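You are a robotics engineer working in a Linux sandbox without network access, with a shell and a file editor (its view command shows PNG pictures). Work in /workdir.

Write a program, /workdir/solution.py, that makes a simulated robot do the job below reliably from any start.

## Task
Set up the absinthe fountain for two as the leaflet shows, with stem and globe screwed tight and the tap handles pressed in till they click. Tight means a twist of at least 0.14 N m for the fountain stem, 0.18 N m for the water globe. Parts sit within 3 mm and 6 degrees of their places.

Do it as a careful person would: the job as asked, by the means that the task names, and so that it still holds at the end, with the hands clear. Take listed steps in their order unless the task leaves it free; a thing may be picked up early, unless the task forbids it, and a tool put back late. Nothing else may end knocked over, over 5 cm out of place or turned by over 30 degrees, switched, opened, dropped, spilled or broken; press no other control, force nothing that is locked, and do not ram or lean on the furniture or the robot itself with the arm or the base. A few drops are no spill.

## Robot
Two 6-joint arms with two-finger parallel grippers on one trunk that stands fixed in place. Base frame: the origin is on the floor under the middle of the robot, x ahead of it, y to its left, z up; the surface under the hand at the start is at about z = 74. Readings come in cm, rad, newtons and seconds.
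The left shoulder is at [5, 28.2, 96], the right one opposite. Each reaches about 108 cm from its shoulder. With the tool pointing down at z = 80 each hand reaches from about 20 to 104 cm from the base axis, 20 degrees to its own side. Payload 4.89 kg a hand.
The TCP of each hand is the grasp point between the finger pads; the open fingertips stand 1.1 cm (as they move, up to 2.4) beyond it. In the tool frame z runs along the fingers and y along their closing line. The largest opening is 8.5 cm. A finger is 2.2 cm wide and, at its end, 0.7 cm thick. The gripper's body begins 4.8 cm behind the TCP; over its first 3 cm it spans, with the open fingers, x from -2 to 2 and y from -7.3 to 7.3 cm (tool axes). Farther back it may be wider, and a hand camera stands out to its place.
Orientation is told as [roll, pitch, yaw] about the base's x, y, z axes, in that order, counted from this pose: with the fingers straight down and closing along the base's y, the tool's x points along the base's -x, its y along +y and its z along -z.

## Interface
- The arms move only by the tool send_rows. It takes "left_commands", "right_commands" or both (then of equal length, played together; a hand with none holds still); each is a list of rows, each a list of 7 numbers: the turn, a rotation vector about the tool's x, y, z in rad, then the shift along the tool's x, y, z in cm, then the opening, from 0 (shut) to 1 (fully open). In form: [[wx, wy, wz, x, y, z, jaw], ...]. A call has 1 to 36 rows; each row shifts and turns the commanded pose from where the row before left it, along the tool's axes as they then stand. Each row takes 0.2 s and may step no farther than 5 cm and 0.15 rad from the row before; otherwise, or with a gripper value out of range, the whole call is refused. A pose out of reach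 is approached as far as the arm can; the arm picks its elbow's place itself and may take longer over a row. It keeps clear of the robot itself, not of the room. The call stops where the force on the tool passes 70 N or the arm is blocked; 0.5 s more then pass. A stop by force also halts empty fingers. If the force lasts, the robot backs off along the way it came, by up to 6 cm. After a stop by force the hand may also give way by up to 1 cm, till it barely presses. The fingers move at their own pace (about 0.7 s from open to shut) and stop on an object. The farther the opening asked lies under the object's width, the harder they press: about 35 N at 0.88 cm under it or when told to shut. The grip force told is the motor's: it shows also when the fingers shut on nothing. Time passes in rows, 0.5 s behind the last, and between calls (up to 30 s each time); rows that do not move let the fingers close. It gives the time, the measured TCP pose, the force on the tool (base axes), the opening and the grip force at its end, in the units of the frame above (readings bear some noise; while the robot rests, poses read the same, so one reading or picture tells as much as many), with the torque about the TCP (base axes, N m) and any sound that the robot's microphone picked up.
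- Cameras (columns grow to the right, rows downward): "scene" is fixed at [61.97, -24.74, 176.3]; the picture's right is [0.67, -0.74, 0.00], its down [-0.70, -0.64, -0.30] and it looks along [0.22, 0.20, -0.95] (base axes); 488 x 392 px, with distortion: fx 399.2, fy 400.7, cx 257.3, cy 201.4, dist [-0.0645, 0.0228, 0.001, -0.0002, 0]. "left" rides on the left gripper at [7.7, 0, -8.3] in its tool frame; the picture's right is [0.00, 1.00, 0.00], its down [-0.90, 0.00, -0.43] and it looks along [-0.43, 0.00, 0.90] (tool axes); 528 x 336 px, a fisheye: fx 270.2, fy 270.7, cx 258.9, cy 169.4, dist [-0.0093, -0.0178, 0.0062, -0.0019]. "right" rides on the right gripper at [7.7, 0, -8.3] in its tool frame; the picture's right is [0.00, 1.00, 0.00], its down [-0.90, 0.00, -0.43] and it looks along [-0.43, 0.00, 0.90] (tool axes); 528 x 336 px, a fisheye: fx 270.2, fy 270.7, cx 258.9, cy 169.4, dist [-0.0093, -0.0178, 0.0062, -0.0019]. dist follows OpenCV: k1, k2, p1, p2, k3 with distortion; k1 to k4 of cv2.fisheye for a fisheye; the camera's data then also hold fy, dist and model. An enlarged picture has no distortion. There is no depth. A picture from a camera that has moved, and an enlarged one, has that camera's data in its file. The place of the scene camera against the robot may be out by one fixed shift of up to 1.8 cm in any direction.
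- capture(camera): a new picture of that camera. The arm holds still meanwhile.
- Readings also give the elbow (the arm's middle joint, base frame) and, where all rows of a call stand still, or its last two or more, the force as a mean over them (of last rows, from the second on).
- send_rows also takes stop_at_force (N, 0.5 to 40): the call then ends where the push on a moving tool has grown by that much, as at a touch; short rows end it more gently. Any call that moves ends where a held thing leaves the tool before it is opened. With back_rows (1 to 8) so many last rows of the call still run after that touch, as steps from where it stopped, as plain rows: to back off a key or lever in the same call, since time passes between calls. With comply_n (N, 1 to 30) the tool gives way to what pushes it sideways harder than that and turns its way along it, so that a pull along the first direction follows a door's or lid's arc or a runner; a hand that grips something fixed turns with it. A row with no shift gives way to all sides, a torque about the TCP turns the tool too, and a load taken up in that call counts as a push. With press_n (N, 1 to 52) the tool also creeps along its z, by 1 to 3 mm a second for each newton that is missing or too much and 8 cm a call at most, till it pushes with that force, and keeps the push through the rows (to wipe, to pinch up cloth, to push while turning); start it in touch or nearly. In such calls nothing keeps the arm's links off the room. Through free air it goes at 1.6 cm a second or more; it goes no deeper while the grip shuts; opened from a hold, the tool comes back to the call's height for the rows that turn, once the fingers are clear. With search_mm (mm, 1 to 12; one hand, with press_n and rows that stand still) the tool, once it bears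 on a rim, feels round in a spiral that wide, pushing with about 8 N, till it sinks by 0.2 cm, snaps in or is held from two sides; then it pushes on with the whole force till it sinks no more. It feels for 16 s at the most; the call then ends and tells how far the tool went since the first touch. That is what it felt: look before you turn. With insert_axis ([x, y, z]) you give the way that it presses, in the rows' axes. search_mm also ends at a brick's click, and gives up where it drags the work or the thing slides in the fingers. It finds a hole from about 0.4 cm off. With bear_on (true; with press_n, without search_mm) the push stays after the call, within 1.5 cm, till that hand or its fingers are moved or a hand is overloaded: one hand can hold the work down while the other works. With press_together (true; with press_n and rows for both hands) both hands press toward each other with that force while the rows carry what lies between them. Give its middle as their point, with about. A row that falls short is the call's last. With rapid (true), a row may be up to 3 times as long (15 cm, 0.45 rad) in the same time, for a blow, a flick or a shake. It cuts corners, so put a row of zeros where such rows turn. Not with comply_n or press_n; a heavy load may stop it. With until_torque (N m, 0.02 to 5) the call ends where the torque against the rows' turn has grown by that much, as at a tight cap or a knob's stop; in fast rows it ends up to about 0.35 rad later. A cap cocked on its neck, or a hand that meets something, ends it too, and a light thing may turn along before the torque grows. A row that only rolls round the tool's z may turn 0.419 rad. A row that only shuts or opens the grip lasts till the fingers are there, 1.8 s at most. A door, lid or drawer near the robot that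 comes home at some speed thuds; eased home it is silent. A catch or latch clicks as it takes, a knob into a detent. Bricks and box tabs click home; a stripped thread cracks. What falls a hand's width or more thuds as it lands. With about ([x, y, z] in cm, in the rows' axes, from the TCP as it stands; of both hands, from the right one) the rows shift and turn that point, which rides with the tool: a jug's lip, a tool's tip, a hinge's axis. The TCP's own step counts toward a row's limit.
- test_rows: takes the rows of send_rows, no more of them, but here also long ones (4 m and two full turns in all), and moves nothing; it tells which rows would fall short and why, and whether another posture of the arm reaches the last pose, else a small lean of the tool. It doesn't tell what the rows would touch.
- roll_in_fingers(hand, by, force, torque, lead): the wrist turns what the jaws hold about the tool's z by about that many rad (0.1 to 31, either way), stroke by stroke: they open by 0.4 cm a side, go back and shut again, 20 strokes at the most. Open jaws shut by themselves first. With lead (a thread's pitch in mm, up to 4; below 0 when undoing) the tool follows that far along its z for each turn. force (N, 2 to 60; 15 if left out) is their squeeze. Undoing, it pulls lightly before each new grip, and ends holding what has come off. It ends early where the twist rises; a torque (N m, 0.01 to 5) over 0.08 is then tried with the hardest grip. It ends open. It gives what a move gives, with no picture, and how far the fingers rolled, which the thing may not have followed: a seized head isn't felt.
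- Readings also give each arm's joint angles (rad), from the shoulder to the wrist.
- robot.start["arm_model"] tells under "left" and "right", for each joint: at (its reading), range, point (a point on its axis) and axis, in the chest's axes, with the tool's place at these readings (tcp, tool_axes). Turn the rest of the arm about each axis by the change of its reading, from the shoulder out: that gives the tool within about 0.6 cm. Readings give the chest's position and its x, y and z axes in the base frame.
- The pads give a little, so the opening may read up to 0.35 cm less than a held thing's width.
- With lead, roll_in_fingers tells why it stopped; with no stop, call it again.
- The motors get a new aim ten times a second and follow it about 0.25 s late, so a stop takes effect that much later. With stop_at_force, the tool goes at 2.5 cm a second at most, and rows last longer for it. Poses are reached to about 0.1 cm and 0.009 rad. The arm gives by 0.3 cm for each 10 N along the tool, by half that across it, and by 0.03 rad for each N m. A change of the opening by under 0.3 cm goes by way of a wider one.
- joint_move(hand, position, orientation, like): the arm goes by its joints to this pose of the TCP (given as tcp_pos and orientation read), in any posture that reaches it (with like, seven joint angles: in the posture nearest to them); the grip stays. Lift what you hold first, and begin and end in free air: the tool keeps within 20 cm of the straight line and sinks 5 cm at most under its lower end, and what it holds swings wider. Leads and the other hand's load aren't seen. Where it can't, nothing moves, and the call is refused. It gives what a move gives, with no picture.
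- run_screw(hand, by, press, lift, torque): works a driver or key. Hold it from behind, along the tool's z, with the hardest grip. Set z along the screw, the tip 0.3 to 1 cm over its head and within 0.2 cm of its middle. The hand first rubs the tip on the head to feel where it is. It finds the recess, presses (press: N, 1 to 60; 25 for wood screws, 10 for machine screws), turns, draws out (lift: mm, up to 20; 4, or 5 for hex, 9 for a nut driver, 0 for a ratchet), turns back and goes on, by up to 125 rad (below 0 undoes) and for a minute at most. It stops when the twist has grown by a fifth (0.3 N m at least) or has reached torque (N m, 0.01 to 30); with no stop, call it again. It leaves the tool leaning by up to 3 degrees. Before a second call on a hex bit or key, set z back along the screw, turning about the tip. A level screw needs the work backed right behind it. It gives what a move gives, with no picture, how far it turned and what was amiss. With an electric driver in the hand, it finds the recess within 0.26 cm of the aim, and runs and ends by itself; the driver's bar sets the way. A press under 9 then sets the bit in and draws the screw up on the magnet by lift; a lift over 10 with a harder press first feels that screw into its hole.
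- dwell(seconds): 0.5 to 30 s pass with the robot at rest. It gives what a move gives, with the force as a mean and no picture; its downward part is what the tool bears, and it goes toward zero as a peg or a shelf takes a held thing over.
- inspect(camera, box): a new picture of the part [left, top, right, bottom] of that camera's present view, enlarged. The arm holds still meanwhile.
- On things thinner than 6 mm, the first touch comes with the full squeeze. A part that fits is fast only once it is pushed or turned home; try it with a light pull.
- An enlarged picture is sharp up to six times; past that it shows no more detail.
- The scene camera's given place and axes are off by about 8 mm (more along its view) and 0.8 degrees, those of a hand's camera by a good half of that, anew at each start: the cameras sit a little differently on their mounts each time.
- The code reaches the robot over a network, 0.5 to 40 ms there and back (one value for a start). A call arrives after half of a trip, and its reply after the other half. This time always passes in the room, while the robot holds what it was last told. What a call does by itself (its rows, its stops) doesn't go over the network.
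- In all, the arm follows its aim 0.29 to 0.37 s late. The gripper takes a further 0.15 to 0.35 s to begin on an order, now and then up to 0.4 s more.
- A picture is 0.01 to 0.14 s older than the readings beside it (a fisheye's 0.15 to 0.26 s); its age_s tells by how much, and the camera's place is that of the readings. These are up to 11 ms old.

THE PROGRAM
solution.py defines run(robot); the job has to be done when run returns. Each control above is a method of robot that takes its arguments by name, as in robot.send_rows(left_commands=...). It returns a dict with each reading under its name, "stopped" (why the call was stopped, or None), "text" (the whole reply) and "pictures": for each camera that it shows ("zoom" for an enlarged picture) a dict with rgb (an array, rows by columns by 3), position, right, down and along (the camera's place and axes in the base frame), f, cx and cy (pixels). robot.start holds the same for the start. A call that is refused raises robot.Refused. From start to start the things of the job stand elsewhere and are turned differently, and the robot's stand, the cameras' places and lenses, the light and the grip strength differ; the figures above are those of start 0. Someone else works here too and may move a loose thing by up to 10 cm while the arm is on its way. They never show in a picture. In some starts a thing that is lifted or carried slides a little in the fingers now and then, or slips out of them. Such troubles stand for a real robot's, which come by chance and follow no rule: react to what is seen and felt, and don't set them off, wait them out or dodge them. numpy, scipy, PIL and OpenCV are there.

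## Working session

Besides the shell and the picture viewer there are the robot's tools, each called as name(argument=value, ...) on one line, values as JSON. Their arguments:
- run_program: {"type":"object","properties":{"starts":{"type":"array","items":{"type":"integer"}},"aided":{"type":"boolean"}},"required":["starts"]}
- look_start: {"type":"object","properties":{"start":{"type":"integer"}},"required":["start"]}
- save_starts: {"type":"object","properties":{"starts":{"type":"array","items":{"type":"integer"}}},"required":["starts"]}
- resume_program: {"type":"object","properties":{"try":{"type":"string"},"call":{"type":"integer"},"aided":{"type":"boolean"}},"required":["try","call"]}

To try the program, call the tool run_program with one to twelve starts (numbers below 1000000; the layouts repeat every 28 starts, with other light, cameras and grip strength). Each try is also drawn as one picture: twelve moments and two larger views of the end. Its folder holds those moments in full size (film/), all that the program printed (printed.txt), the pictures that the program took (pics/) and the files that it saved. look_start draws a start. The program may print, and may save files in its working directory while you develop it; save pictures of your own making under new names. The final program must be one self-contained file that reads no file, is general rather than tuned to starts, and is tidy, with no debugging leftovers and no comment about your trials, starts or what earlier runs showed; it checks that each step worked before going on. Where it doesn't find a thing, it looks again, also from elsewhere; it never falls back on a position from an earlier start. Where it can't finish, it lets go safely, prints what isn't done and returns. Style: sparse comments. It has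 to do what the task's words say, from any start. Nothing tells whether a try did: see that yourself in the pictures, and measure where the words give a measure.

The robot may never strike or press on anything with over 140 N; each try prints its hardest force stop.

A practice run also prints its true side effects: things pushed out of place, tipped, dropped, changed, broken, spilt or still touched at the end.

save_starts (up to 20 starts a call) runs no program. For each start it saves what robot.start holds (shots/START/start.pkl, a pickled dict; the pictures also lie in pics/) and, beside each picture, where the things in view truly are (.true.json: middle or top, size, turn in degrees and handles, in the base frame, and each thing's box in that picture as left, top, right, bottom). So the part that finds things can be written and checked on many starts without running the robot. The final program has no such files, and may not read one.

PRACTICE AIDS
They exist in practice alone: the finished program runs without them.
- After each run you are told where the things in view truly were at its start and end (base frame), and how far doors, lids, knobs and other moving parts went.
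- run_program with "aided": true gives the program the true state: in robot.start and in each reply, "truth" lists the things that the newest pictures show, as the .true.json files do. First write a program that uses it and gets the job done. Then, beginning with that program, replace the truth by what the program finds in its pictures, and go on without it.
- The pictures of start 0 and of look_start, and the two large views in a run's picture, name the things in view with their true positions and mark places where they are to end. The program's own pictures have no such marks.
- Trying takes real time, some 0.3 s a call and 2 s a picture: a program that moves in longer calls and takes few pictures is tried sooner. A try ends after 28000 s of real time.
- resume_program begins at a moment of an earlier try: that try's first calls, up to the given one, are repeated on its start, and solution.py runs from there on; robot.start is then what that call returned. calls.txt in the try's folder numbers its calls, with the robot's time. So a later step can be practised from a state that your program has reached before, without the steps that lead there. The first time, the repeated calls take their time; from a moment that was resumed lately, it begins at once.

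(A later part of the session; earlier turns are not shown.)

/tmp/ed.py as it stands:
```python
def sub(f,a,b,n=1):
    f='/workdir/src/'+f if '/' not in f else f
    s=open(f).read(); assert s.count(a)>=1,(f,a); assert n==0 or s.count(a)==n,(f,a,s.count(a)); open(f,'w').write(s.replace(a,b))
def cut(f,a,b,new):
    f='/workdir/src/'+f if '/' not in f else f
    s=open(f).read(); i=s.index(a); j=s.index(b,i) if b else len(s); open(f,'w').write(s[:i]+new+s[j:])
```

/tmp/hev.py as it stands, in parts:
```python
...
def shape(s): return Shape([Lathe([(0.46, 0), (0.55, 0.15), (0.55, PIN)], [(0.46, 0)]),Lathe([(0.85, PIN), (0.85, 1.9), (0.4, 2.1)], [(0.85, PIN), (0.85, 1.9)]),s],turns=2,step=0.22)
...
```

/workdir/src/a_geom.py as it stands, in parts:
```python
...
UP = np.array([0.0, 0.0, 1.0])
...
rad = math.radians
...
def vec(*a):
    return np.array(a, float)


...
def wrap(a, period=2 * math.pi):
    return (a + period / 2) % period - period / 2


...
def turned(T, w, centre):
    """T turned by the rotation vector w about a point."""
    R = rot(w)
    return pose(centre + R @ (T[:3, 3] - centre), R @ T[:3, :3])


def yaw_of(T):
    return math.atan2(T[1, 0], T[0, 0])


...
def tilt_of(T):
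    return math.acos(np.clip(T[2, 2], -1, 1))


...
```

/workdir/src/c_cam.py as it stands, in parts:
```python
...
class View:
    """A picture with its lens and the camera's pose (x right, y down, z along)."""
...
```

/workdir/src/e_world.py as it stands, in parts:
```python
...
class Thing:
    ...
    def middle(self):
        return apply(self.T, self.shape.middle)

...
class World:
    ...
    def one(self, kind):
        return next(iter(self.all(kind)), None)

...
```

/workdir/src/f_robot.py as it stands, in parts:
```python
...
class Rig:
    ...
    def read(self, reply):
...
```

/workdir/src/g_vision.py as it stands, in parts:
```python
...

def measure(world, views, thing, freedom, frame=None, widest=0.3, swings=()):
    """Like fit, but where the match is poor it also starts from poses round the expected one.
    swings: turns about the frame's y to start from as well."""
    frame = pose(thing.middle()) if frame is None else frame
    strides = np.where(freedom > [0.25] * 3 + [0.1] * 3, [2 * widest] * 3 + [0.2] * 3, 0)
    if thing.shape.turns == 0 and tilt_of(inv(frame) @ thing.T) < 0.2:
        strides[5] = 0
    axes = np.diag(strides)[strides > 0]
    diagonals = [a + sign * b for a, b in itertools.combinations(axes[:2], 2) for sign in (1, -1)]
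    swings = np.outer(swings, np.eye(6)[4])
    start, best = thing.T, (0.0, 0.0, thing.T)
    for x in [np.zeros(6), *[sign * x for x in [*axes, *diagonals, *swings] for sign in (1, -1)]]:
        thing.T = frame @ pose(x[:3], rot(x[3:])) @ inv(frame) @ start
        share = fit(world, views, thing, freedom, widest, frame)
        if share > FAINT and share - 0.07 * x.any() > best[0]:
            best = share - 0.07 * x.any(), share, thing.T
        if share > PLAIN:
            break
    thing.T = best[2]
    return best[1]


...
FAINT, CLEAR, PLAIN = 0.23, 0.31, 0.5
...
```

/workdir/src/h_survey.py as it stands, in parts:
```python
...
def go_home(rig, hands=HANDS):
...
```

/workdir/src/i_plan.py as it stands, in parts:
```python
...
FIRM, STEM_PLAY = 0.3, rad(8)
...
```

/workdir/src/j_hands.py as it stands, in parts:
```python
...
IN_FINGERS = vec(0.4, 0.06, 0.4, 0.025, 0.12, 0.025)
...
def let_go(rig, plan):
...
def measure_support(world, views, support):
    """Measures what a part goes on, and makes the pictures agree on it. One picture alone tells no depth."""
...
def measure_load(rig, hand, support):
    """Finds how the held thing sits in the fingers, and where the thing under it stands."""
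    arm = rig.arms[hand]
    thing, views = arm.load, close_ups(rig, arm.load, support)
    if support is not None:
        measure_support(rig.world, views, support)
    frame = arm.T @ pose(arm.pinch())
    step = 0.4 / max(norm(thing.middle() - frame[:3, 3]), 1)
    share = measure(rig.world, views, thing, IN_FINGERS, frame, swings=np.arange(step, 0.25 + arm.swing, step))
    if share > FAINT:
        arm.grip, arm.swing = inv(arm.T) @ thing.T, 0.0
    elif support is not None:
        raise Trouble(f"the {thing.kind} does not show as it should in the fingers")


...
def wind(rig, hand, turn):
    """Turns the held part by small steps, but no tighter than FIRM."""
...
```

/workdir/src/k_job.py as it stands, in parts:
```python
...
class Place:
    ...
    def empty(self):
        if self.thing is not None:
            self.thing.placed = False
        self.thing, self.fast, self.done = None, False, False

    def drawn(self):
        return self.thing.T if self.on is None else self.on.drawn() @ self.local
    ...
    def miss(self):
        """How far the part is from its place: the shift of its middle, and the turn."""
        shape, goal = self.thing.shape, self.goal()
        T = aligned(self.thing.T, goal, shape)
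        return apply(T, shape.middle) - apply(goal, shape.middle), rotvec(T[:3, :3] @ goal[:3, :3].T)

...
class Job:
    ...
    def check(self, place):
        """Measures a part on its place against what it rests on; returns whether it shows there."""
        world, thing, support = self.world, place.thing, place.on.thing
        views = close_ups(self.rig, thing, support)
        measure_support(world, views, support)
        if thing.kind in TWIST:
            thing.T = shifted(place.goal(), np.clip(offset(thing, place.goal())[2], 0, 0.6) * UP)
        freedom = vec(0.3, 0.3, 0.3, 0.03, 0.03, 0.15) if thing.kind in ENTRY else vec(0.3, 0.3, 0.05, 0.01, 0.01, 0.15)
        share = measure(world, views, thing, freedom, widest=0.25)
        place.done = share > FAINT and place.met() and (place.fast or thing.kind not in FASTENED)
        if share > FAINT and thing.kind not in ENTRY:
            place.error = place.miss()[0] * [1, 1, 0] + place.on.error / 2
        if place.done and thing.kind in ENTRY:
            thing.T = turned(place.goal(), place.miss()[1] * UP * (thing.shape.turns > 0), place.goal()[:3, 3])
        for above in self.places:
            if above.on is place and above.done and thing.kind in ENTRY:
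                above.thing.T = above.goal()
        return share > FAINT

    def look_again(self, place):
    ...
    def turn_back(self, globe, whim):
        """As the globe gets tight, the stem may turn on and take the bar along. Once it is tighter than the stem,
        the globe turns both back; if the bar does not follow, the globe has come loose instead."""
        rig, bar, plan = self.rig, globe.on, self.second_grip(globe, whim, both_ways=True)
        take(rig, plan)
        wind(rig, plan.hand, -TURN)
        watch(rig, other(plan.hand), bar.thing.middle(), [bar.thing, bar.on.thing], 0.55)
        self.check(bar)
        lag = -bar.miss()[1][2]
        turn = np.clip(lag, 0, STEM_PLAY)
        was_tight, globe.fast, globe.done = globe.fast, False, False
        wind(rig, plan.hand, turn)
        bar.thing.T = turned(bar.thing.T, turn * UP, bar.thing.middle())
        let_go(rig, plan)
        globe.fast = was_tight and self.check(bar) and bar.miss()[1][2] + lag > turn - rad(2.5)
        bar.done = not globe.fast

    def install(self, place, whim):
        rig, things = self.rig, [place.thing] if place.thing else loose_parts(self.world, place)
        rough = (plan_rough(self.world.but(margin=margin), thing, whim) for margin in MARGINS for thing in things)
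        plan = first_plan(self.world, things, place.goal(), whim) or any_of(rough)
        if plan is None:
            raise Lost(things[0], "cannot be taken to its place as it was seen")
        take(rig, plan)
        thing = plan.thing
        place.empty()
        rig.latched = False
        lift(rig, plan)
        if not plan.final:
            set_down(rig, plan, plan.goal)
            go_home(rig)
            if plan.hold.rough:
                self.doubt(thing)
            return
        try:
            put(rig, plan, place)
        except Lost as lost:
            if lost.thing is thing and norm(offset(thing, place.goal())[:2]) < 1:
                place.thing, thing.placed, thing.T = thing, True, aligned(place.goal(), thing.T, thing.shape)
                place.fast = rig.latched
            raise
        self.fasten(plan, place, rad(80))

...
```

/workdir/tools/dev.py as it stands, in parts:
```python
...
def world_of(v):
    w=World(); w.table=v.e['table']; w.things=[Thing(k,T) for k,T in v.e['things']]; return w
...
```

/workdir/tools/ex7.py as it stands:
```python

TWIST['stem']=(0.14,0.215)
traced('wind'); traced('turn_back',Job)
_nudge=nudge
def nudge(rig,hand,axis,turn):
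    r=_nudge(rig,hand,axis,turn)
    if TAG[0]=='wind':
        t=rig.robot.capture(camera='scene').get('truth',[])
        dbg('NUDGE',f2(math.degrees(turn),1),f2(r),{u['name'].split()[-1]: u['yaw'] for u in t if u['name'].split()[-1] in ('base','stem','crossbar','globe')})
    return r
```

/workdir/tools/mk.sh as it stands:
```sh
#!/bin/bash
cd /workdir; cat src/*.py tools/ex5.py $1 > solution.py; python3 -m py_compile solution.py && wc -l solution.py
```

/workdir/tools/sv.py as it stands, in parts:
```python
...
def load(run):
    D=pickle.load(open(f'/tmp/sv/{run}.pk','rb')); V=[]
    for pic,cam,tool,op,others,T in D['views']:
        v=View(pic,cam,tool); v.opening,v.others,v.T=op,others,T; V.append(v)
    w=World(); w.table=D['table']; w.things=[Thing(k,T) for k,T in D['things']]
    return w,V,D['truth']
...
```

```bash
cd /workdir; cat > /tmp/e1.py <<'E'
exec(open('/tmp/ed.py').read())
sub('g_vision.py','''def measure(world, views, thing, freedom, frame=None, widest=0.3, swings=()):
    """Like fit, but where the match is poor it also starts from poses round the expected one.
    swings: turns about the frame's y to start from as well."""''','''def measure(world, views, thing, freedom, frame=None, widest=0.3, turns=(), axis=UP):
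    """Like fit, but where the match is poor it also starts from poses round the expected one.
    turns: angles about the given axis of the frame to start from as well."""''')
sub('g_vision.py','''    swings = np.outer(swings, np.eye(6)[4])
''','''    turns = np.outer(turns, np.r_[0, 0, 0, axis])
''')
sub('g_vision.py','*diagonals, *swings]','*diagonals, *turns]')
sub('j_hands.py','''    share = measure(rig.world, views, thing, IN_FINGERS, frame, swings=np.arange(step, 0.25 + arm.swing, step))
    if share > FAINT:''','''    swings = np.arange(step, 0.25 + arm.swing, step)
    if measure(rig.world, views, thing, IN_FINGERS, frame, turns=swings, axis=vec(0, 1, 0)) > FAINT:''')
sub('k_job.py','''        share = measure(world, views, thing, freedom, widest=0.25)
''','''        step = 0.5 / thing.shape.radius if thing.shape.turns else 1
        share = measure(world, views, thing, freedom, widest=0.25, turns=np.arange(step, 0.19, step))
''')
E
python /tmp/e1.py; grep -n "swings" src/*.py tools/fake.py; cat > /tmp/by3.py <<'E'
import os,re
os.environ['OMP_NUM_THREADS']='1'
exec(open('/workdir/tools/dev.py').read())
cases=pickle.load(open('/tmp/barcases.pk','rb'))
def mk(e):
    v=View(e['pic'],e['cam'],e['tool']); v.opening,v.others,v.T,v.e=e['opening'],e['others'],e['T'],e; return v
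for s,p,old,E in cases[int(sys.argv[1])::2]:
    V=[mk(x['e']) for x in E]; w=world_of(V[0]); bar=w.one('bar'); stem=w.one('stem'); base=w.one('base')
    tr=[u for v in V for u in v.e['truth'] if u['name']=='tap crossbar']
    by=yaw_of(base.T); rel=lambda y: math.degrees(wrap(y-by,math.pi))
    true=rel(rad(tr[-1]['yaw'])) if tr else float('nan')
    try: measure_support(w,V,stem)
    except Lost: print('lost'); continue
    T0=bar.T; out=[]; step=0.5/bar.shape.radius
    for fr in (vec(0.3, 0.3, 0.3, 0.03, 0.03, 0.15),vec(0.1,0.1,0.1,0.004,0.004,0.15)):
        bar.T=T0; t=time.time()
        sh=measure(w,V,bar,fr,widest=0.25,turns=np.arange(step,0.19,step))
        out.append((sh,rel(yaw_of(bar.T)),math.degrees(tilt_of(bar.T)),time.time()-t))
    print(s,p,f'prior {rel(yaw_of(T0)):.1f} true {true:.1f} old {old+0.3:.1f}',' | '.join(f'{y:.1f}/{sh:.2f} tilt {tl:.1f} {t:.1f}s '+('**' if abs(y-true)>1.2 else '  ') for sh,y,tl,t in out),flush=True)
E
(timeout 550 python /tmp/by3.py 0 > /tmp/o0 & timeout 550 python /tmp/by3.py 1 >/tmp/o1; wait); sort /tmp/o0 /tmp/o1
```

```text
src/j_hands.py:106:    swings = np.arange(step, 0.25 + arm.swing, step)
src/j_hands.py:107:    if measure(rig.world, views, thing, IN_FINGERS, frame, turns=swings, axis=vec(0, 1, 0)) > FAINT:
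32 (100, 101) prior -0.9 true -3.0 old -3.5 -3.5/0.51 tilt 0.0 0.0s    | -3.6/0.51 tilt 0.0 0.0s   
32 (103, 104) prior -3.5 true -10.0 old -4.6 -10.1/0.61 tilt 0.4 0.7s    | -9.0/0.50 tilt 0.1 0.2s   
32 (105, 106) prior 0.3 true -6.0 old -1.5 -5.1/0.51 tilt 1.2 0.6s    | -2.0/0.41 tilt 2.0 0.4s **
32 (111, 112) prior -1.5 true -6.0 old -5.7 -5.7/0.56 tilt 0.6 0.1s    | -5.7/0.55 tilt 0.1 0.0s   
32 (114, 115) prior -5.7 true -10.0 old -7.7 -10.2/0.58 tilt 1.1 0.7s    | -10.1/0.58 tilt 0.7 0.2s   
32 (116, 117) prior 0.3 true -4.0 old -1.7 -1.7/0.45 tilt 1.9 0.2s ** | -1.3/0.45 tilt 1.6 0.4s **
32 (122, 123) prior -1.7 true -4.0 old -3.2 -3.2/0.53 tilt 0.9 0.0s    | -3.2/0.53 tilt 0.1 0.0s   
32 (237, 238) prior -3.5 true -3.9 old -3.4 -3.4/0.52 tilt 0.1 0.1s    | -3.6/0.49 tilt 0.0 0.5s   
32 (57, 58) prior 0.3 true -0.0 old 0.4 0.4/0.58 tilt 0.2 0.1s    | 0.4/0.57 tilt 0.1 0.0s   
32 (85, 86) prior -0.9 true -1.0 old -0.8 -0.8/0.51 tilt 0.4 0.1s    | -0.8/0.50 tilt 0.0 0.0s   
39 (109, 110) prior -2.5 true -4.4 old -3.8 -3.8/0.51 tilt 0.5 0.1s    | -3.9/0.50 tilt 0.1 0.0s   
39 (243, 244) prior -4.1 true -4.4 old -4.1 -4.1/0.50 tilt 0.2 0.1s    | -4.1/0.50 tilt 0.1 0.1s   
39 (43, 44) prior 0.3 true -0.4 old -0.1 -0.1/0.57 tilt 0.2 0.1s    | -0.2/0.57 tilt 0.0 0.0s   
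39 (80, 81) prior -0.8 true -4.4 old -3.1 -4.3/0.52 tilt 0.4 0.7s    | -3.9/0.48 tilt 0.3 0.2s   
39 (83, 84) prior -3.1 true -8.4 old -3.8 -8.9/0.48 tilt 0.5 0.7s    | -8.9/0.47 tilt 0.6 0.3s   
39 (85, 86) prior 0.3 true -5.4 old -1.1 -5.6/0.54 tilt 0.2 0.6s    | -5.7/0.52 tilt 0.4 0.3s   
39 (91, 92) prior -1.1 true -5.4 old -4.2 -5.5/0.51 tilt 0.6 0.8s    | -5.5/0.51 tilt 0.1 0.3s   
39 (94, 95) prior -4.2 true -9.4 old -7.5 -9.0/0.50 tilt 0.8 0.5s    | -9.0/0.50 tilt 0.6 0.2s   
39 (96, 97) prior 0.3 true -2.4 old -2.4 -2.4/0.50 tilt 1.3 0.6s    | -1.5/0.43 tilt 2.3 0.4s   
40 (102, 103) prior -0.1 true -5.4 old -2.4 -5.6/0.49 tilt 0.1 0.8s    | -5.5/0.49 tilt 0.0 0.4s   
40 (105, 106) prior -2.4 true -8.4 old -3.2 -7.9/0.51 tilt 0.4 0.5s    | -7.7/0.53 tilt 0.6 0.2s   
40 (107, 108) prior 0.3 true -5.4 old -0.7 -6.3/0.51 tilt 0.4 0.5s    | -6.3/0.52 tilt 0.0 0.2s   
40 (113, 114) prior -0.7 true -5.4 old -2.0 -6.1/0.49 tilt 0.2 0.8s    | -6.0/0.49 tilt 0.1 0.4s   
40 (248, 249) prior -2.5 true -5.6 old -6.1 -6.1/0.52 tilt 0.3 0.1s    | -6.1/0.51 tilt 0.0 0.1s   
40 (276, 277) prior -2.5 true -5.6 old -4.0 -6.4/0.51 tilt 0.2 0.7s    | -6.3/0.50 tilt 0.0 0.4s   
40 (43, 44) prior 0.3 true 0.6 old 0.0 -0.0/0.57 tilt 0.3 0.0s    | 0.1/0.57 tilt 0.1 0.0s   
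40 (91, 92) prior 0.8 true -3.4 old -3.1 -3.1/0.48 tilt 0.3 0.7s    | -3.0/0.46 tilt 0.1 0.2s   
40 (94, 95) prior -3.1 true -8.4 old -3.6 -7.9/0.52 tilt 0.4 0.5s    | -7.9/0.52 tilt 0.2 0.2s   
40 (96, 97) prior 0.3 true -5.4 old -0.1 -5.7/0.52 tilt 0.1 0.5s    | -5.8/0.51 tilt 0.6 0.2s   
41 (101, 102) prior -10.3 true -10.7 old -11.5 -11.5/0.47 tilt 0.5 0.7s    | -11.3/0.47 tilt 0.5 0.3s   
41 (103, 104) prior -3.5 true -4.7 old -4.6 -4.6/0.49 tilt 0.1 0.8s    | -4.7/0.49 tilt 0.4 0.3s   
41 (109, 110) prior -4.6 true -4.7 old -4.4 -4.4/0.49 tilt 0.3 0.8s    | -4.4/0.49 tilt 0.0 0.4s   
41 (237, 238) prior -4.6 true -4.9 old -4.6 -4.6/0.48 tilt 0.1 1.0s    | -4.7/0.46 tilt 0.1 0.5s   
41 (43, 44) prior 0.3 true -0.2 old -0.4 -0.4/0.49 tilt 0.3 0.8s    | -0.4/0.49 tilt 0.0 0.4s   
41 (80, 81) prior -0.4 true -5.2 old -4.2 -5.6/0.48 tilt 0.2 0.8s    | -5.3/0.48 tilt 0.1 0.4s   
41 (83, 84) prior -4.2 true -11.2 old -2.7 -11.6/0.40 tilt 0.3 0.7s    | -11.5/0.40 tilt 0.4 0.3s   
41 (85, 86) prior 0.3 true -9.2 old -10.2 -9.8/0.37 tilt 0.2 0.7s    | -9.6/0.36 tilt 0.6 0.3s   
41 (98, 99) prior -9.8 true -10.7 old -10.3 -10.3/0.50 tilt 0.5 0.1s    | -10.6/0.48 tilt 0.3 0.4s   
42 (207, 208) prior -1.6 true -1.6 old -1.8 -1.8/0.50 tilt 0.2 0.1s    | -1.8/0.50 tilt 0.0 0.5s   
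42 (43, 44) prior 0.3 true 0.7 old 0.6 0.6/0.51 tilt 0.2 0.0s    | 0.7/0.50 tilt 0.0 0.3s   
42 (80, 81) prior -0.5 true -6.3 old -3.6 -6.3/0.52 tilt 0.3 0.7s    | -6.3/0.51 tilt 0.0 0.2s   
42 (83, 84) prior -3.6 true -6.3 old -6.2 -6.2/0.47 tilt 1.0 0.2s    | -5.6/0.43 tilt 0.8 0.4s   
42 (85, 86) prior 0.3 true -1.3 old -1.4 -1.4/0.51 tilt 0.3 0.0s    | -1.5/0.51 tilt 1.0 0.0s   
42 (91, 92) prior -1.4 true -1.3 old -1.2 -1.2/0.51 tilt 1.1 0.1s    | -1.2/0.50 tilt 0.0 0.0s   
60 (101, 102) prior -2.8 true -4.0 old -3.4 -3.4/0.50 tilt 1.2 0.0s    | -3.4/0.49 tilt 1.5 0.4s   
60 (107, 108) prior -3.4 true -4.0 old -3.3 -3.3/0.54 tilt 1.3 0.1s    | -3.3/0.54 tilt 1.2 0.0s   
60 (110, 111) prior -3.3 true -11.0 old -14.2 -10.6/0.54 tilt 1.0 0.7s    | -10.6/0.56 tilt 1.2 0.2s   
60 (112, 113) prior -6.3 true -4.0 old -4.3 -4.3/0.49 tilt 1.5 0.8s    | -5.6/0.41 tilt 2.5 0.4s **
60 (118, 119) prior -4.3 true -4.0 old -3.8 -3.8/0.52 tilt 1.0 0.1s    | -3.8/0.51 tilt 0.0 0.0s   
60 (216, 217) prior -4.0 true -4.3 old -4.3 -4.3/0.55 tilt 0.1 0.1s    | -4.3/0.55 tilt 0.1 0.0s   
60 (59, 60) prior 0.3 true 0.3 old 0.7 0.7/0.54 tilt 0.3 0.0s    | 0.7/0.53 tilt 0.1 0.0s   
60 (96, 97) prior -0.1 true -3.0 old -2.9 -2.9/0.52 tilt 0.9 0.1s    | -2.8/0.51 tilt 0.1 0.0s   
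60 (99, 100) prior -2.9 true -11.0 old -10.8 -10.7/0.53 tilt 1.0 0.7s    | -10.5/0.54 tilt 0.9 0.3s   
```

```bash
cd /workdir; cat > /tmp/e2.py <<'E'
exec(open('/tmp/ed.py').read())
cut('k_job.py','''        wind(rig, plan.hand, turn)
''','''    def install(self''','''        wind(rig, plan.hand, turn + WIND_UP)
        bar.thing.T = turned(bar.thing.T, turn * UP, bar.thing.middle())
        let_go(rig, plan)
        go_home(rig)
        if lag > STEM_PLAY:
            bar.leniency, bar.given_up = 3, True
        self.look_again(bar)
        globe.fast = was_tight and bar.miss()[1][2] + lag > turn - rad(2.5)

''')
E
python /tmp/e2.py; sed -n 50,62p src/i_plan.py; cat tools/fake.py | head -80
```

```text
RELEASE = {"basket": 0.45, "spoon": 0.08, "sugar": 0.08}
LIFT, HOVER = 2.5, 1.5
# Tilts and heights at which a toppled part may be let go: it comes to stand from them, or at least onto its side.
RIGHTING = {"stem": [(0, 0), (0, 0.8)], "glass": [(0, 0), (0, 0.8)], "bar": [(35, 0), (45, 0), (55, 0)],
            "basket": [(0, 0), (20, 0), (82, 0)], "lid": [(0, 0), (25, 0), (40, 0)]}
# The twist that counts as tight, and that aimed at: more on the stem, or it would turn on with the globe.
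TWIST = {"stem": (0.14, 0.33), "globe": (0.18, 0.255)}
# A twist beyond any that the stem's thread holds, and how far back from its stop the stem is still tight.
FIRM, STEM_PLAY = 0.3, rad(8)
TURN = math.pi / 12


def grips_on(thing):
"""Offline check of the job's logic: kinematic robot, oracle vision. usage: fake.py [-v] [-d] starts..."""
exec(open('/workdir/tools/pl1.py').read().split("if __name__")[0])
import traceback,os
WORLDS=pickle.load(open('/workdir/tools/worlds.pk','rb'))
def truth_world(n):
    seed,n=divmod(n,100)
    w=World(); w.table=WORLDS[n][0]; w.things=[Thing(k,T) for k,T in WORLDS[n][1]]
    for h,a in w.arms.items(): a.T=a.aim=home(h)
    if seed:
        rng=np.random.default_rng(seed*100+n); c=w.table[:3,3]
        M=pose(c+rng.uniform(-2.5,2.5,3)*[1,1.6,0],rot_z(rng.uniform(-.05,.05)))@pose(-c); w.table=M@w.table
        for t in w.things: t.T=M@t.T
        for t in w.things:
            if t.kind in('leaflet','board','stem','globe','drying block','spoon rest','spoon'): continue
            for _ in range(30):
                T=pose(t.T[:3,3]+rng.uniform(-3,3,3)*[1,1,0],rot_z(rng.uniform(-.22,.22) if t.kind=='base' else rng.uniform(-3,3))@t.T[:3,:3]); P=apply(T,t.shape.skin)
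                if w.from_rim(P).min()>2 and w.distance(P,np.full(len(P),4.),[u for u in w.things if u is not t],False).min()>3: t.T=T; break
        b=w.one('base').T; print('  base',b[:2,3].round(),round(math.degrees(yaw_of(b))))
    return w
VERB='-v' in sys.argv; DIST='-d' in sys.argv
class Fake:
    class Refused(Exception): pass
    def __init__(s,n):
        s.w=truth_world(n); s.start=pickle.load(open(f'/workdir/shots/{n%100}/start.pkl','rb')); s.rng=np.random.default_rng(n); s.t=0; s.calls=0; s.pics=0
        s.places=leaflet_places(s.w.one('base')); s.hold={h:None for h in HANDS}; s.cmd={h:home(h) for h in HANDS}; s.F={h:0 for h in HANDS}; s.tq={h:0 for h in HANDS}
        for t in s.w.things: t.turn=0; t.clicked=False; t.rest=t.T.copy()
        s.start={**s.start,**s.reply(None,'')}; s.hits=set(); s.drag=0; s.slips=set()
    def reply(s,stopped,text):
        r=dict(stopped=stopped,text=text,time=s.t)
        for h,a in s.w.arms.items():
            r[h+'_tcp_pos']=a.T[:3,3].tolist(); r[h+'_orientation']=Rotation.from_matrix(a.T[:3,:3]@TOOL_DOWN.T).as_euler('xyz').tolist()
            r[h+'_ft_force']=[0,0,s.F[h]]; r[h+'_ft_torque']=[0,0,s.tq[h]]; r[h+'_gripper_width']=a.width
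        return r
    def seat(s,t):
        for p in s.places:
            if p.kind==t.kind and norm((t.middle()-apply(p.drawn(),t.shape.middle))[:2])<0.35:
                z=p.drawn()[2,3]
                if t.kind in TWIST: z+=max(0,0.5-LEAD*t.turn)
                if t.kind=='handle' and not t.clicked: z+=0.3
                return z-t.T[2,3],p
        if norm((t.middle()-apply(t.rest,t.shape.middle))[:2])<0.4: return t.rest[2,3]-t.T[2,3],None
        return TABLE_Z-t.skin()[:,2].min(),None
    def grab(s,h,jaw):
        a=s.w.arms[h]
        if s.hold[h] is not None:
            if jaw>a.width: t=s.hold[h]; dz,p=s.seat(t); t.T=shifted(t.T,dz*UP+((p.drawn()-t.T)[:3,3]*[1,1,0] if p and t.kind in TWIST else 0)); s.hold[h]=a.load=None; a.width=jaw; s.F[h]=s.tq[h]=0; s.cmd[h]=a.T
            return
        if jaw<a.width-0.01:
            tip=fingertip(max(jaw,0.1)); G=np.mgrid[-1.1:1.1:9j,-a.width/2:a.width/2:0.04,tip-3.75:tip:31j].reshape(3,-1).T
            for t in s.w.things:
                if norm(t.middle()-a.T[:3,3])<t.shape.radius+4:
                    y=G[t.distance(apply(a.T,G),0.1)<0.02,1]
                    if len(y) and np.ptp(y)>jaw:
                        s.hold[h]=a.load=t; a.width=np.ptp(y); a.grip=shifted(inv(a.T)@t.T,vec(0,-(y.min()+y.max())/2,0)); return
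        a.width=jaw
    def send_rows(s,left_commands=None,right_commands=None,stop_at_force=None,until_torque=None):
        s.calls+=1; stopped=None; text=''; C={h:c for h,c in (('left',left_commands),('right',right_commands)) if c}
        n=len(next(iter(C.values()))); assert 1<=n<=36 and all(len(c)==n for c in C.values()); assert stop_at_force is None or .5<=stop_at_force<=40
        for k in range(n):
            s.t+=0.2
            for h,c in C.items():
                r=vec(*c[k]); a=s.w.arms[h]; assert np.isfinite(r).all() and 0<=r[6]<=1
                if norm(r[:3])>0.15 or norm(r[3:6])>5: print('  REFUSED',norm(r[:3]),norm(r[3:6])); raise s.Refused('row too long')
                before=s.cmd[h]; T=s.cmd[h]=before@pose(r[3:6],rot(r[:3])); t=s.hold[h]; q=joints_for(h,T)
                if joint_room(q)[0]<0: print('  OUT OF REACH',h,T[:3,3],q); s.cmd[h]=before; stopped='blocked'; break
                a.T=T
                if t is not None:
                    t.T=T@a.grip; deep,p=s.seat(t); s.F[h]=0
                    if p and t.kind in TWIST and deep>-0.3:
                        d=yaw_of(before@inv(T))
                        if t.kind=='globe' and '-b' in sys.argv and ((d>0 and s.tq[h]>0.2 and s.drag<0.1) or (d<0 and s.drag>0)):
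                            s.drag+=d
                            for u in s.w.things:
                                if u.kind in('bar','handle'): u.T=turned(u.T,-d*UP,p.drawn()[:3,3])
                            d=0
                        t.turn+=d; s.tq[h]=max(0,t.turn-0.5/LEAD)*0.65*(-1 if yaw_of(before@inv(T))<-1e-3 else 1); deep=s.seat(t)[0]
                        if until_torque and s.tq[h]>until_torque+0.05: stopped='torque'
                    if deep>0:
                        a.T=shifted(T,deep*UP); t.T=a.T@a.grip; s.F[h]=deep/0.025
                        if stop_at_force and s.F[h]>stop_at_force: stopped='force'; s.F[h]=0
```

```bash
cd /workdir; cat > /tmp/e3.py <<'E'
exec(open('/tmp/ed.py').read())
sub('i_plan.py','''# A twist beyond any that the stem's thread holds, and how far back from its stop the stem is still tight.
FIRM, STEM_PLAY = 0.3, rad(8)
''','''# A twist beyond any that the stem's thread holds, how far back from its stop the stem is still tight,
# and how much of a turn the arm's give takes up.
FIRM, STEM_PLAY, WIND_UP = 0.3, rad(8), rad(0.8)
''')
sub('k_job.py','''        self.thing, self.fast, self.done = None, False, False

    def drawn''','''        self.thing, self.fast, self.done, self.given_up = None, False, False, False

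    def drawn''')
sub('/workdir/tools/ex7.py','0.215','0.235')
E
python /tmp/e3.py; export OMP_NUM_THREADS=1; (timeout 500 python tools/fake.py -b 4 7 > /tmp/f0 2>&1 & timeout 500 python tools/fake.py -b -d 11 13 >/tmp/f1 2>&1; wait); tail -n 12 /tmp/f0 /tmp/f1
```

```text
==> /tmp/f0 <==
== 4
The fountain is set up.
  sug:R12f> sug:R22f> ste:R38 a135 bar:L30 han:L38 han:L22 glo:R38 a135 glo:L38> bas:R22 lid:L30 gla:L62 gla:L46 spo:L46 spo:L38 sug:L56f sug:L48
  sim 1079s calls 359 pics 202 cpu 16s {'plan_move': 7} OK 
== 7
The fountain is set up.
  ste:L38 a135 bar:L38 han:R22 han:L22 glo:L38 a120 glo:L38> bas:L22 lid:R22 gla:L54 gla:L54 spo:R38 spo:R38 sug:R40 sug:R56f
  sim 1027s calls 341 pics 188 cpu 15s {'plan_move': 7} OK 

==> /tmp/f1 <==
At the bar: the bar cannot be taken to its place as it was seen
At the bar: the bar cannot be taken to its place as it was seen
At the bar: the bar cannot be taken to its place as it was seen
At the bar: the bar cannot be taken to its place as it was seen
At the bar: the bar cannot be taken to its place as it was seen
At the bar: the bar cannot be taken to its place as it was seen
At the bar: the bar cannot be taken to its place as it was seen
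At the bar: the bar cannot be taken to its place as it was seen
At the bar: the bar cannot be taken to its place as it was seen
Not done: bar, handle, handle, globe, basket, lid, glass, glass, spoon, spoon, sugar, sugar
  ste:L38 ste:L46 ste:L38 ste:L22 a135 bar:L38f bar:R22 bar:L35frough>
  sim 1013s calls 258 pics 195 cpu 62s {'plan_move': 52, 'trapped_parts': 50, 'search': 6} OFF ['bar', 'handle', 'handle', 'globe', 'basket', 'lid', 'glass', 'glass', 'spoon', 'spoon', 'sugar', 'sugar']
```

```bash
cd /workdir; head -30 /tmp/f1; sed -n 80,140p tools/fake.py; bash tools/mk.sh tools/ex7.py
```

```text
== 11
  * moved stem [93. 30.] tilt 0
At the stem: the stem is no longer where it was seen
  * moved stem [97. 29.] tilt 0
At the stem: the stem is no longer where it was seen
  * moved stem [100.  27.] tilt 0
At the stem: the stem is no longer where it was seen
  * moved handle [88. 27.] tilt 0
At the handle: the handle is no longer where it was seen
  * slip handle [91. 28.] tilt 106
At the handle: the handle slipped out of the fingers
  * slip handle [72. 35.] tilt 106
At the handle: the handle slipped out of the fingers
  * moved basket [44. -9.] tilt 0
At the basket: the basket is no longer where it was seen
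  * slip glass [71. -9.] tilt 0
At the glass: the glass slipped out of the fingers
  * slip sugar [69. 19.] tilt 0
At the sugar: the sugar slipped out of the fingers
  * slip sugar [ 57. -19.] tilt 0
At the sugar: the sugar slipped out of the fingers
  * moved sugar [ 54. -16.] tilt 0
At the sugar: the sugar is no longer where it was seen
The fountain is set up.
  ste:L38 ste:L46 ste:L22f ste:L22 a135 bar:L38 han:L22 han:L30f han:L96h2 han:L22 han:L69h2 glo:L46 a135 glo:L38> bas:L22 bas:L30f lid:L22 gla:L46 gla:L46 gla:R54f spo:L38 spo:L38 sug:L56f sug:L56f sug:R44 sug:R44 sug:L48
  sim 1612s calls 488 pics 309 cpu 57s {'plan_move': 43, 'trapped_parts': 35} OK 
== 13
  * slip stem [81. 20.] tilt 0
At the stem: the stem slipped out of the fingers
  * moved stem [76. 19.] tilt 0
                        if stop_at_force and s.F[h]>stop_at_force: stopped='force'; s.F[h]=0
                        if t.kind=='handle' and p and s.F[h]>3 and not t.clicked: t.clicked=True; text='heard: snap'
                    if DIST and t not in s.slips and not p and -deep>2 and s.rng.random()<0.02:
                        s.slips.add(t); s.hold[h]=a.load=None; a.width=r[6]*8.5; stopped='left the tool'
                        rests=RESTS[t.kind][2]+RESTS[t.kind][1][-1:]; tx,ty,z=rests[s.rng.integers(len(rests))]; z=74
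                        s.drop(t,pose(R=rot_z(s.rng.uniform(0,6.3)))@resting(t.shape,(rad(tx),rad(ty),0),z),'slip')
                s.grab(h,r[6]*8.5)
                if norm(r[:6])>0:
                    B=gripper_balls(a.width); P=np.vstack([apply(a.T,B[:,:3]),arm_at(h,q)[1][0]]); rr=np.r_[B[:,3],ARM_RADII]
                    for u in s.w.things:
                        if u is not s.hold[h] and (h,u) not in s.hits and (d:=(u.distance(P,rr)-rr).min())<-0.05: s.hits.add((h,u)); print('  HIT',h,u.kind,round(d,2),'call',s.calls,TAG[0])
                    if (P[:,2]-rr).min()<73.97: print('  HIT table',TAG[0])
            if stopped: break
        if stopped:
            for h in C: s.cmd[h]=s.w.arms[h].T
        s.t+=0.5+(0.7 if n==1 else 0)
        return s.reply(stopped,text)
    def drop(s,t,T0,why):
        for r in np.r_[np.full(30,10),np.full(100,30)]:
            c=t.middle()*[1,1,0]+s.rng.uniform(3,r)*heading(s.rng.uniform(0,6.3)); T=shifted(T0,c); P=apply(T,t.shape.skin)
            if s.w.from_rim(P).min()>2 and s.w.distance(P,np.full(len(P),3.),[u for u in s.w.things if u is not t],False).min()>2: t.T=t.rest=T; print('  *',why,t.kind,c[:2].round(),f'tilt {math.degrees(tilt_of(T)):.0f}'); return
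    def dwell(s,seconds): return s.reply(None,'')
    def capture(s,camera): s.pics+=1; return dict(pictures={camera:s.start['pictures'][camera].copy()})
    def inspect(s,camera,box): s.pics+=1; return dict(pictures={'zoom':s.start['pictures'][camera].copy()})
TAG=['']
def fit(world,views,thing,freedom,widest,frame=None):
    c=[u for u in R.w.things if u.kind==thing.kind]; u=min(c,key=lambda u:norm(u.middle()-thing.middle()))
    if norm(u.middle()-thing.middle())>0.7 or abs(tilt_of(u.T)-tilt_of(thing.T))>0.3: return 0.1
    thing.T=aligned(u.T,thing.T,u.shape); return 0.55
def find(world,views,kind,step,rests,count,centre=None,reach=0.,yaws=None):
    return [(0.5,Thing(kind,u.T)) for u in R.w.all(kind) if norm((u.middle()-centre)[:2])<reach and all(norm(u.middle()-t.middle())>1 for t in world.all(kind))]
def leaning(world,views,guess): return 0.0,guess
def is_gone(thing,views): return min(norm(u.middle()-thing.middle()) for u in R.w.all(thing.kind))>3
_arc=free_arc
def free_arc(*a):
    r=_arc(*a); LINE.append(f'a{math.degrees(r):.0f}'); return r
def survey(rig):
    rig.world.table=R.w.table
    for k in RESTS:
        while k not in FURNITURE and len(R.w.all(k))<(2 if k in PAIRS else 1):
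            t=Thing(k,pose((70,0,74))); t.turn=0; t.clicked=False; R.w.things.append(t); R.drop(t,resting(t.shape),'added')
    rig.world.things=[Thing(t.kind,t.T) for t in R.w.things]
_take=take
def take(rig,p):
    G=inv(p.grip); k=p.thing.kind
    LINE.append(f"{k[:3]}:{p.hand[0].upper()}{math.degrees(math.acos(-G[2,2])):.0f}{'f' if G[2,0]>1e-3 else ''}"+('rough' if p.hold.rough else f'h{n}' if (n:=(HOLDS[k]+FALLEN_HOLDS.get(k,[])).index(p.hold)) else '')+('' if p.final else '>'))
    u=min(R.w.all(k),key=lambda u:norm(u.middle()-p.thing.middle()))
    if DIST and R.rng.random()<0.15 and not p.thing.placed: R.drop(u,shifted(resting(u.shape,rotvec(u.T[:3,:3])),0*UP),'moved')
    return _take(rig,p)
def traced(name):
    f=globals()[name]
    def g(*a,**k):
        TAG[0]=name; t0=time.process_time(); r=f(*a,**k); CPU[name]+=time.process_time()-t0
        if VERB: print('   ',name,f'{R.t:.0f}s cpu {time.process_time()-t0:.1f}',r if name=='vantage' else '')
        if name=='vantage' and not r: LINE.append('(blind)')
        return r
    globals()[name]=g
for _n in ('take','put','set_down','screw','press','vantage','let_go','search','trapped_parts','plan_move','go_home'): traced(_n)
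for n in [int(a) for a in sys.argv[1:] if a[0]!='-']:
    R=Fake(n); LINE=[]; CPU=collections.Counter(); t0=time.process_time(); print(f'== {n}',flush=True)
    try: run(R)
2602 solution.py
```

run_program(starts=[32,60,40,41], aided=true)

```text
start 32: the program ran to its end; ended at 1582 s after 799 calls; force stops 0; side effects: none; picture: runs/027_start32/film.png
truly, at the start (base frame, cm): fountain base middle [83.0, -8.0, 76.6], turned -180.0 degrees; tap crossbar middle [92.9, 5.8, 75.1], turned 159.0 degrees; ice basket middle [75.4, 4.6, 75.9], turned -22.0 degrees; fountain lid middle [72.2, -19.8, 76.0], turned -71.0 degrees; absinthe glass middle [62.6, -11.8, 79.3], turned -1.0 degrees; slotted spoon middle [62.6, 12.8, 75.3], turned 171.0 degrees; sugar cube middle [84.6, -18.3, 74.8], turned 102.0 degrees; absinthe glass middle [48.7, -10.1, 79.3], turned -154.0 degrees; slotted spoon middle [61.5, 6.1, 75.3], turned 171.0 degrees; sugar cube middle [80.1, -20.6, 74.8], turned 131.0 degrees; fountain stem middle [106.5, -10.4, 84.3], turned -89.0 degrees; tap handle middle [96.5, 14.5, 75.9], turned 149.0 degrees; tap handle middle [86.7, 14.2, 75.9], turned -32.0 degrees; water globe middle [104.6, -29.7, 80.7], turned 85.0 degrees; leaflet middle [75.9, -37.2, 87.3], turned 178.0 degrees; spoon rest middle [61.8, 9.5, 74.6], turned 171.0 degrees
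truly, at the end (base frame, cm): fountain base middle [83.0, -8.1, 76.6], turned -180.0 degrees; tap crossbar middle [83.0, -8.0, 94.1], turned -180.0 degrees; ice basket middle [83.2, -8.0, 107.7], turned -52.0 degrees; fountain lid middle [83.2, -8.0, 110.9], turned -135.0 degrees; absinthe glass middle [92.7, -8.1, 81.1], turned -24.0 degrees; slotted spoon middle [73.3, -5.4, 86.5], turned 91.0 degrees; sugar cube middle [92.7, -8.2, 87.4], turned 90.0 degrees; absinthe glass middle [73.3, -8.0, 81.1], turned 137.0 degrees; slotted spoon middle [92.7, -5.5, 86.5], turned 90.0 degrees; sugar cube middle [73.3, -8.3, 87.4], turned 89.0 degrees; fountain stem middle [83.0, -8.1, 87.2], turned -68.0 degrees; tap handle middle [76.6, -8.1, 95.5], turned 179.0 degrees; tap handle middle [89.4, -8.0, 95.5], turned 0.0 degrees; water globe middle [83.0, -8.1, 102.0], turned -172.0 degrees
At the stem: the sugar cannot be put down as it sits in the fingers
At the stem: the sugar was not between the fingers as planned
The fountain is set up.

start 60: the program ran to its end; ended at 1370 s after 696 calls; force stops 0; side effects: none; picture: runs/027_start60/film.png
truly, at the start (base frame, cm): fountain base middle [83.0, -8.0, 76.6], turned 180.0 degrees; tap crossbar middle [92.9, 5.8, 75.1], turned 159.0 degrees; ice basket middle [75.4, 4.5, 75.9], turned -22.0 degrees; fountain lid middle [72.2, -19.9, 76.0], turned -71.0 degrees; absinthe glass middle [62.6, -11.8, 79.3], turned -1.0 degrees; slotted spoon middle [62.6, 12.8, 75.3], turned 171.0 degrees; sugar cube middle [84.6, -18.3, 74.8], turned 102.0 degrees; absinthe glass middle [48.7, -10.1, 79.3], turned -154.0 degrees; slotted spoon middle [61.5, 6.1, 75.3], turned 171.0 degrees; sugar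 cube middle [80.1, -20.6, 74.8], turned 131.0 degrees; fountain stem middle [106.5, -10.5, 84.3], turned -89.0 degrees; tap handle middle [96.5, 14.5, 75.9], turned 149.0 degrees; tap handle middle [86.7, 14.2, 75.9], turned -32.0 degrees; water globe middle [104.6, -29.7, 80.7], turned 85.0 degrees; leaflet middle [75.9, -37.2, 87.3], turned 178.0 degrees; spoon rest middle [61.8, 9.5, 74.6], turned 171.0 degrees
truly, at the end (base frame, cm): fountain base middle [83.0, -8.4, 76.6], turned 179.0 degrees; tap crossbar middle [83.1, -8.4, 94.1], turned 180.0 degrees; ice basket middle [83.0, -8.3, 107.7], turned -55.0 degrees; fountain lid middle [82.9, -8.3, 110.9], turned -132.0 degrees; absinthe glass middle [92.7, -8.5, 81.1], turned 69.0 degrees; slotted spoon middle [73.4, -5.5, 86.5], turned 89.0 degrees; sugar cube middle [92.7, -8.6, 87.4], turned 89.0 degrees; absinthe glass middle [73.4, -8.1, 81.1], turned 140.0 degrees; slotted spoon middle [92.8, -5.8, 86.5], turned 89.0 degrees; sugar cube middle [73.4, -8.1, 87.4], turned 177.0 degrees; fountain stem middle [83.0, -8.4, 87.2], turned -27.0 degrees; tap handle middle [76.7, -8.4, 95.5], turned 179.0 degrees; tap handle middle [89.5, -8.4, 95.5], turned -2.0 degrees; water globe middle [83.0, -8.4, 102.0], turned -173.0 degrees
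The fountain is set up.

start 40: the program ran to its end; ended at 1366 s after 667 calls; force stops 0; side effects: none; picture: runs/027_start40/film.png
truly, at the start (base frame, cm): fountain base middle [83.6, 0.3, 76.6], turned -90.0 degrees; tap crossbar middle [62.2, 13.1, 75.1], turned 95.0 degrees; ice basket middle [76.3, -23.0, 75.9], turned -74.0 degrees; fountain lid middle [71.1, 2.1, 76.0], turned 11.0 degrees; absinthe glass middle [91.4, -27.2, 79.3], turned -168.0 degrees; slotted spoon middle [62.1, -23.3, 75.3], turned -88.0 degrees; sugar cube middle [94.6, -17.7, 74.8], turned 164.0 degrees; absinthe glass middle [95.5, -7.7, 79.3], turned -105.0 degrees; slotted spoon middle [68.9, -23.1, 75.3], turned -88.0 degrees; sugar cube middle [73.8, -16.8, 74.8], turned 111.0 degrees; fountain stem middle [79.9, 31.6, 84.3], turned -2.0 degrees; tap handle middle [74.5, 12.5, 75.9], turned -113.0 degrees; tap handle middle [69.4, 29.1, 75.9], turned -16.0 degrees; water globe middle [92.2, 39.2, 80.7], turned -57.0 degrees; drying block middle [63.8, 31.0, 75.0], turned -90.0 degrees; spoon rest middle [65.5, -23.5, 74.6], turned -88.0 degrees
truly, at the end (base frame, cm): fountain base middle [83.6, 0.5, 76.6], turned -90.0 degrees; tap crossbar middle [83.6, 0.5, 94.1], turned 89.0 degrees; ice basket middle [83.5, 0.5, 107.7], turned -73.0 degrees; fountain lid middle [83.5, 0.4, 110.9], turned -33.0 degrees; absinthe glass middle [83.6, -9.3, 81.1], turned -143.0 degrees; slotted spoon middle [80.8, -9.3, 86.5], turned 180.0 degrees; sugar cube middle [83.4, -9.2, 87.4], turned -178.0 degrees; absinthe glass middle [83.6, 10.2, 81.1], turned 147.0 degrees; slotted spoon middle [80.9, 10.3, 86.5], turned 180.0 degrees; sugar cube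 middle [83.7, 10.2, 87.4], turned -1.0 degrees; fountain stem middle [83.6, 0.5, 87.2], turned 31.0 degrees; tap handle middle [83.7, 6.9, 95.5], turned 90.0 degrees; tap handle middle [83.5, -5.9, 95.5], turned -92.0 degrees; water globe middle [83.6, 0.5, 102.0], turned -30.0 degrees
The fountain is set up.

start 41: the program ran to its end; ended at 1333 s after 635 calls; force stops 0; side effects: none; picture: runs/027_start41/film.png
truly, at the start (base frame, cm): fountain base middle [87.5, 5.8, 76.6], turned 84.0 degrees; tap crossbar middle [67.0, 11.2, 75.1], turned -84.0 degrees; ice basket middle [65.3, -5.4, 75.9], turned 140.0 degrees; fountain lid middle [75.7, -5.7, 76.0], turned 12.0 degrees; absinthe glass middle [83.4, -17.6, 79.3], turned 63.0 degrees; slotted spoon middle [66.6, -26.5, 75.3], turned -76.0 degrees; sugar cube middle [93.2, -17.3, 74.8], turned 106.0 degrees; absinthe glass middle [83.7, -30.7, 79.3], turned 93.0 degrees; slotted spoon middle [73.2, -24.8, 75.3], turned -76.0 degrees; sugar cube middle [75.0, 13.2, 74.8], turned -18.0 degrees; fountain stem middle [77.4, 28.2, 84.3], turned 15.0 degrees; tap handle middle [60.7, 16.0, 75.9], turned 38.0 degrees; tap handle middle [59.2, 21.7, 75.9], turned 39.0 degrees; water globe middle [76.1, 37.4, 80.7], turned -139.0 degrees; drying block middle [63.8, 31.0, 75.0], turned -90.0 degrees; spoon rest middle [70.0, -25.9, 74.6], turned -76.0 degrees
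truly, at the end (base frame, cm): fountain base middle [87.5, 5.6, 76.6], turned 84.0 degrees; tap crossbar middle [87.5, 5.7, 94.1], turned 83.0 degrees; ice basket middle [87.4, 5.7, 107.7], turned 131.0 degrees; fountain lid middle [87.4, 5.7, 110.9], turned -23.0 degrees; absinthe glass middle [88.5, 15.3, 81.1], turned 13.0 degrees; slotted spoon middle [89.2, -4.3, 86.5], turned -6.0 degrees; sugar cube middle [86.4, -4.0, 87.4], turned 175.0 degrees; absinthe glass middle [86.4, -4.0, 81.1], turned 125.0 degrees; slotted spoon middle [91.1, 15.1, 86.5], turned -5.0 degrees; sugar cube middle [88.5, 15.3, 87.4], turned -96.0 degrees; fountain stem middle [87.5, 5.6, 87.2], turned 78.0 degrees; tap handle middle [88.3, 12.0, 95.5], turned -97.0 degrees; tap handle middle [86.7, -0.7, 95.5], turned 84.0 degrees; water globe middle [87.5, 5.6, 102.0], turned -115.0 degrees
truly, parts that move: back bar lamp switch rocker turns from -7 (shut) to 7 (open) degrees: 7 at the start, 7 to 7 on the way, 7 at the end
The fountain is set up.
```

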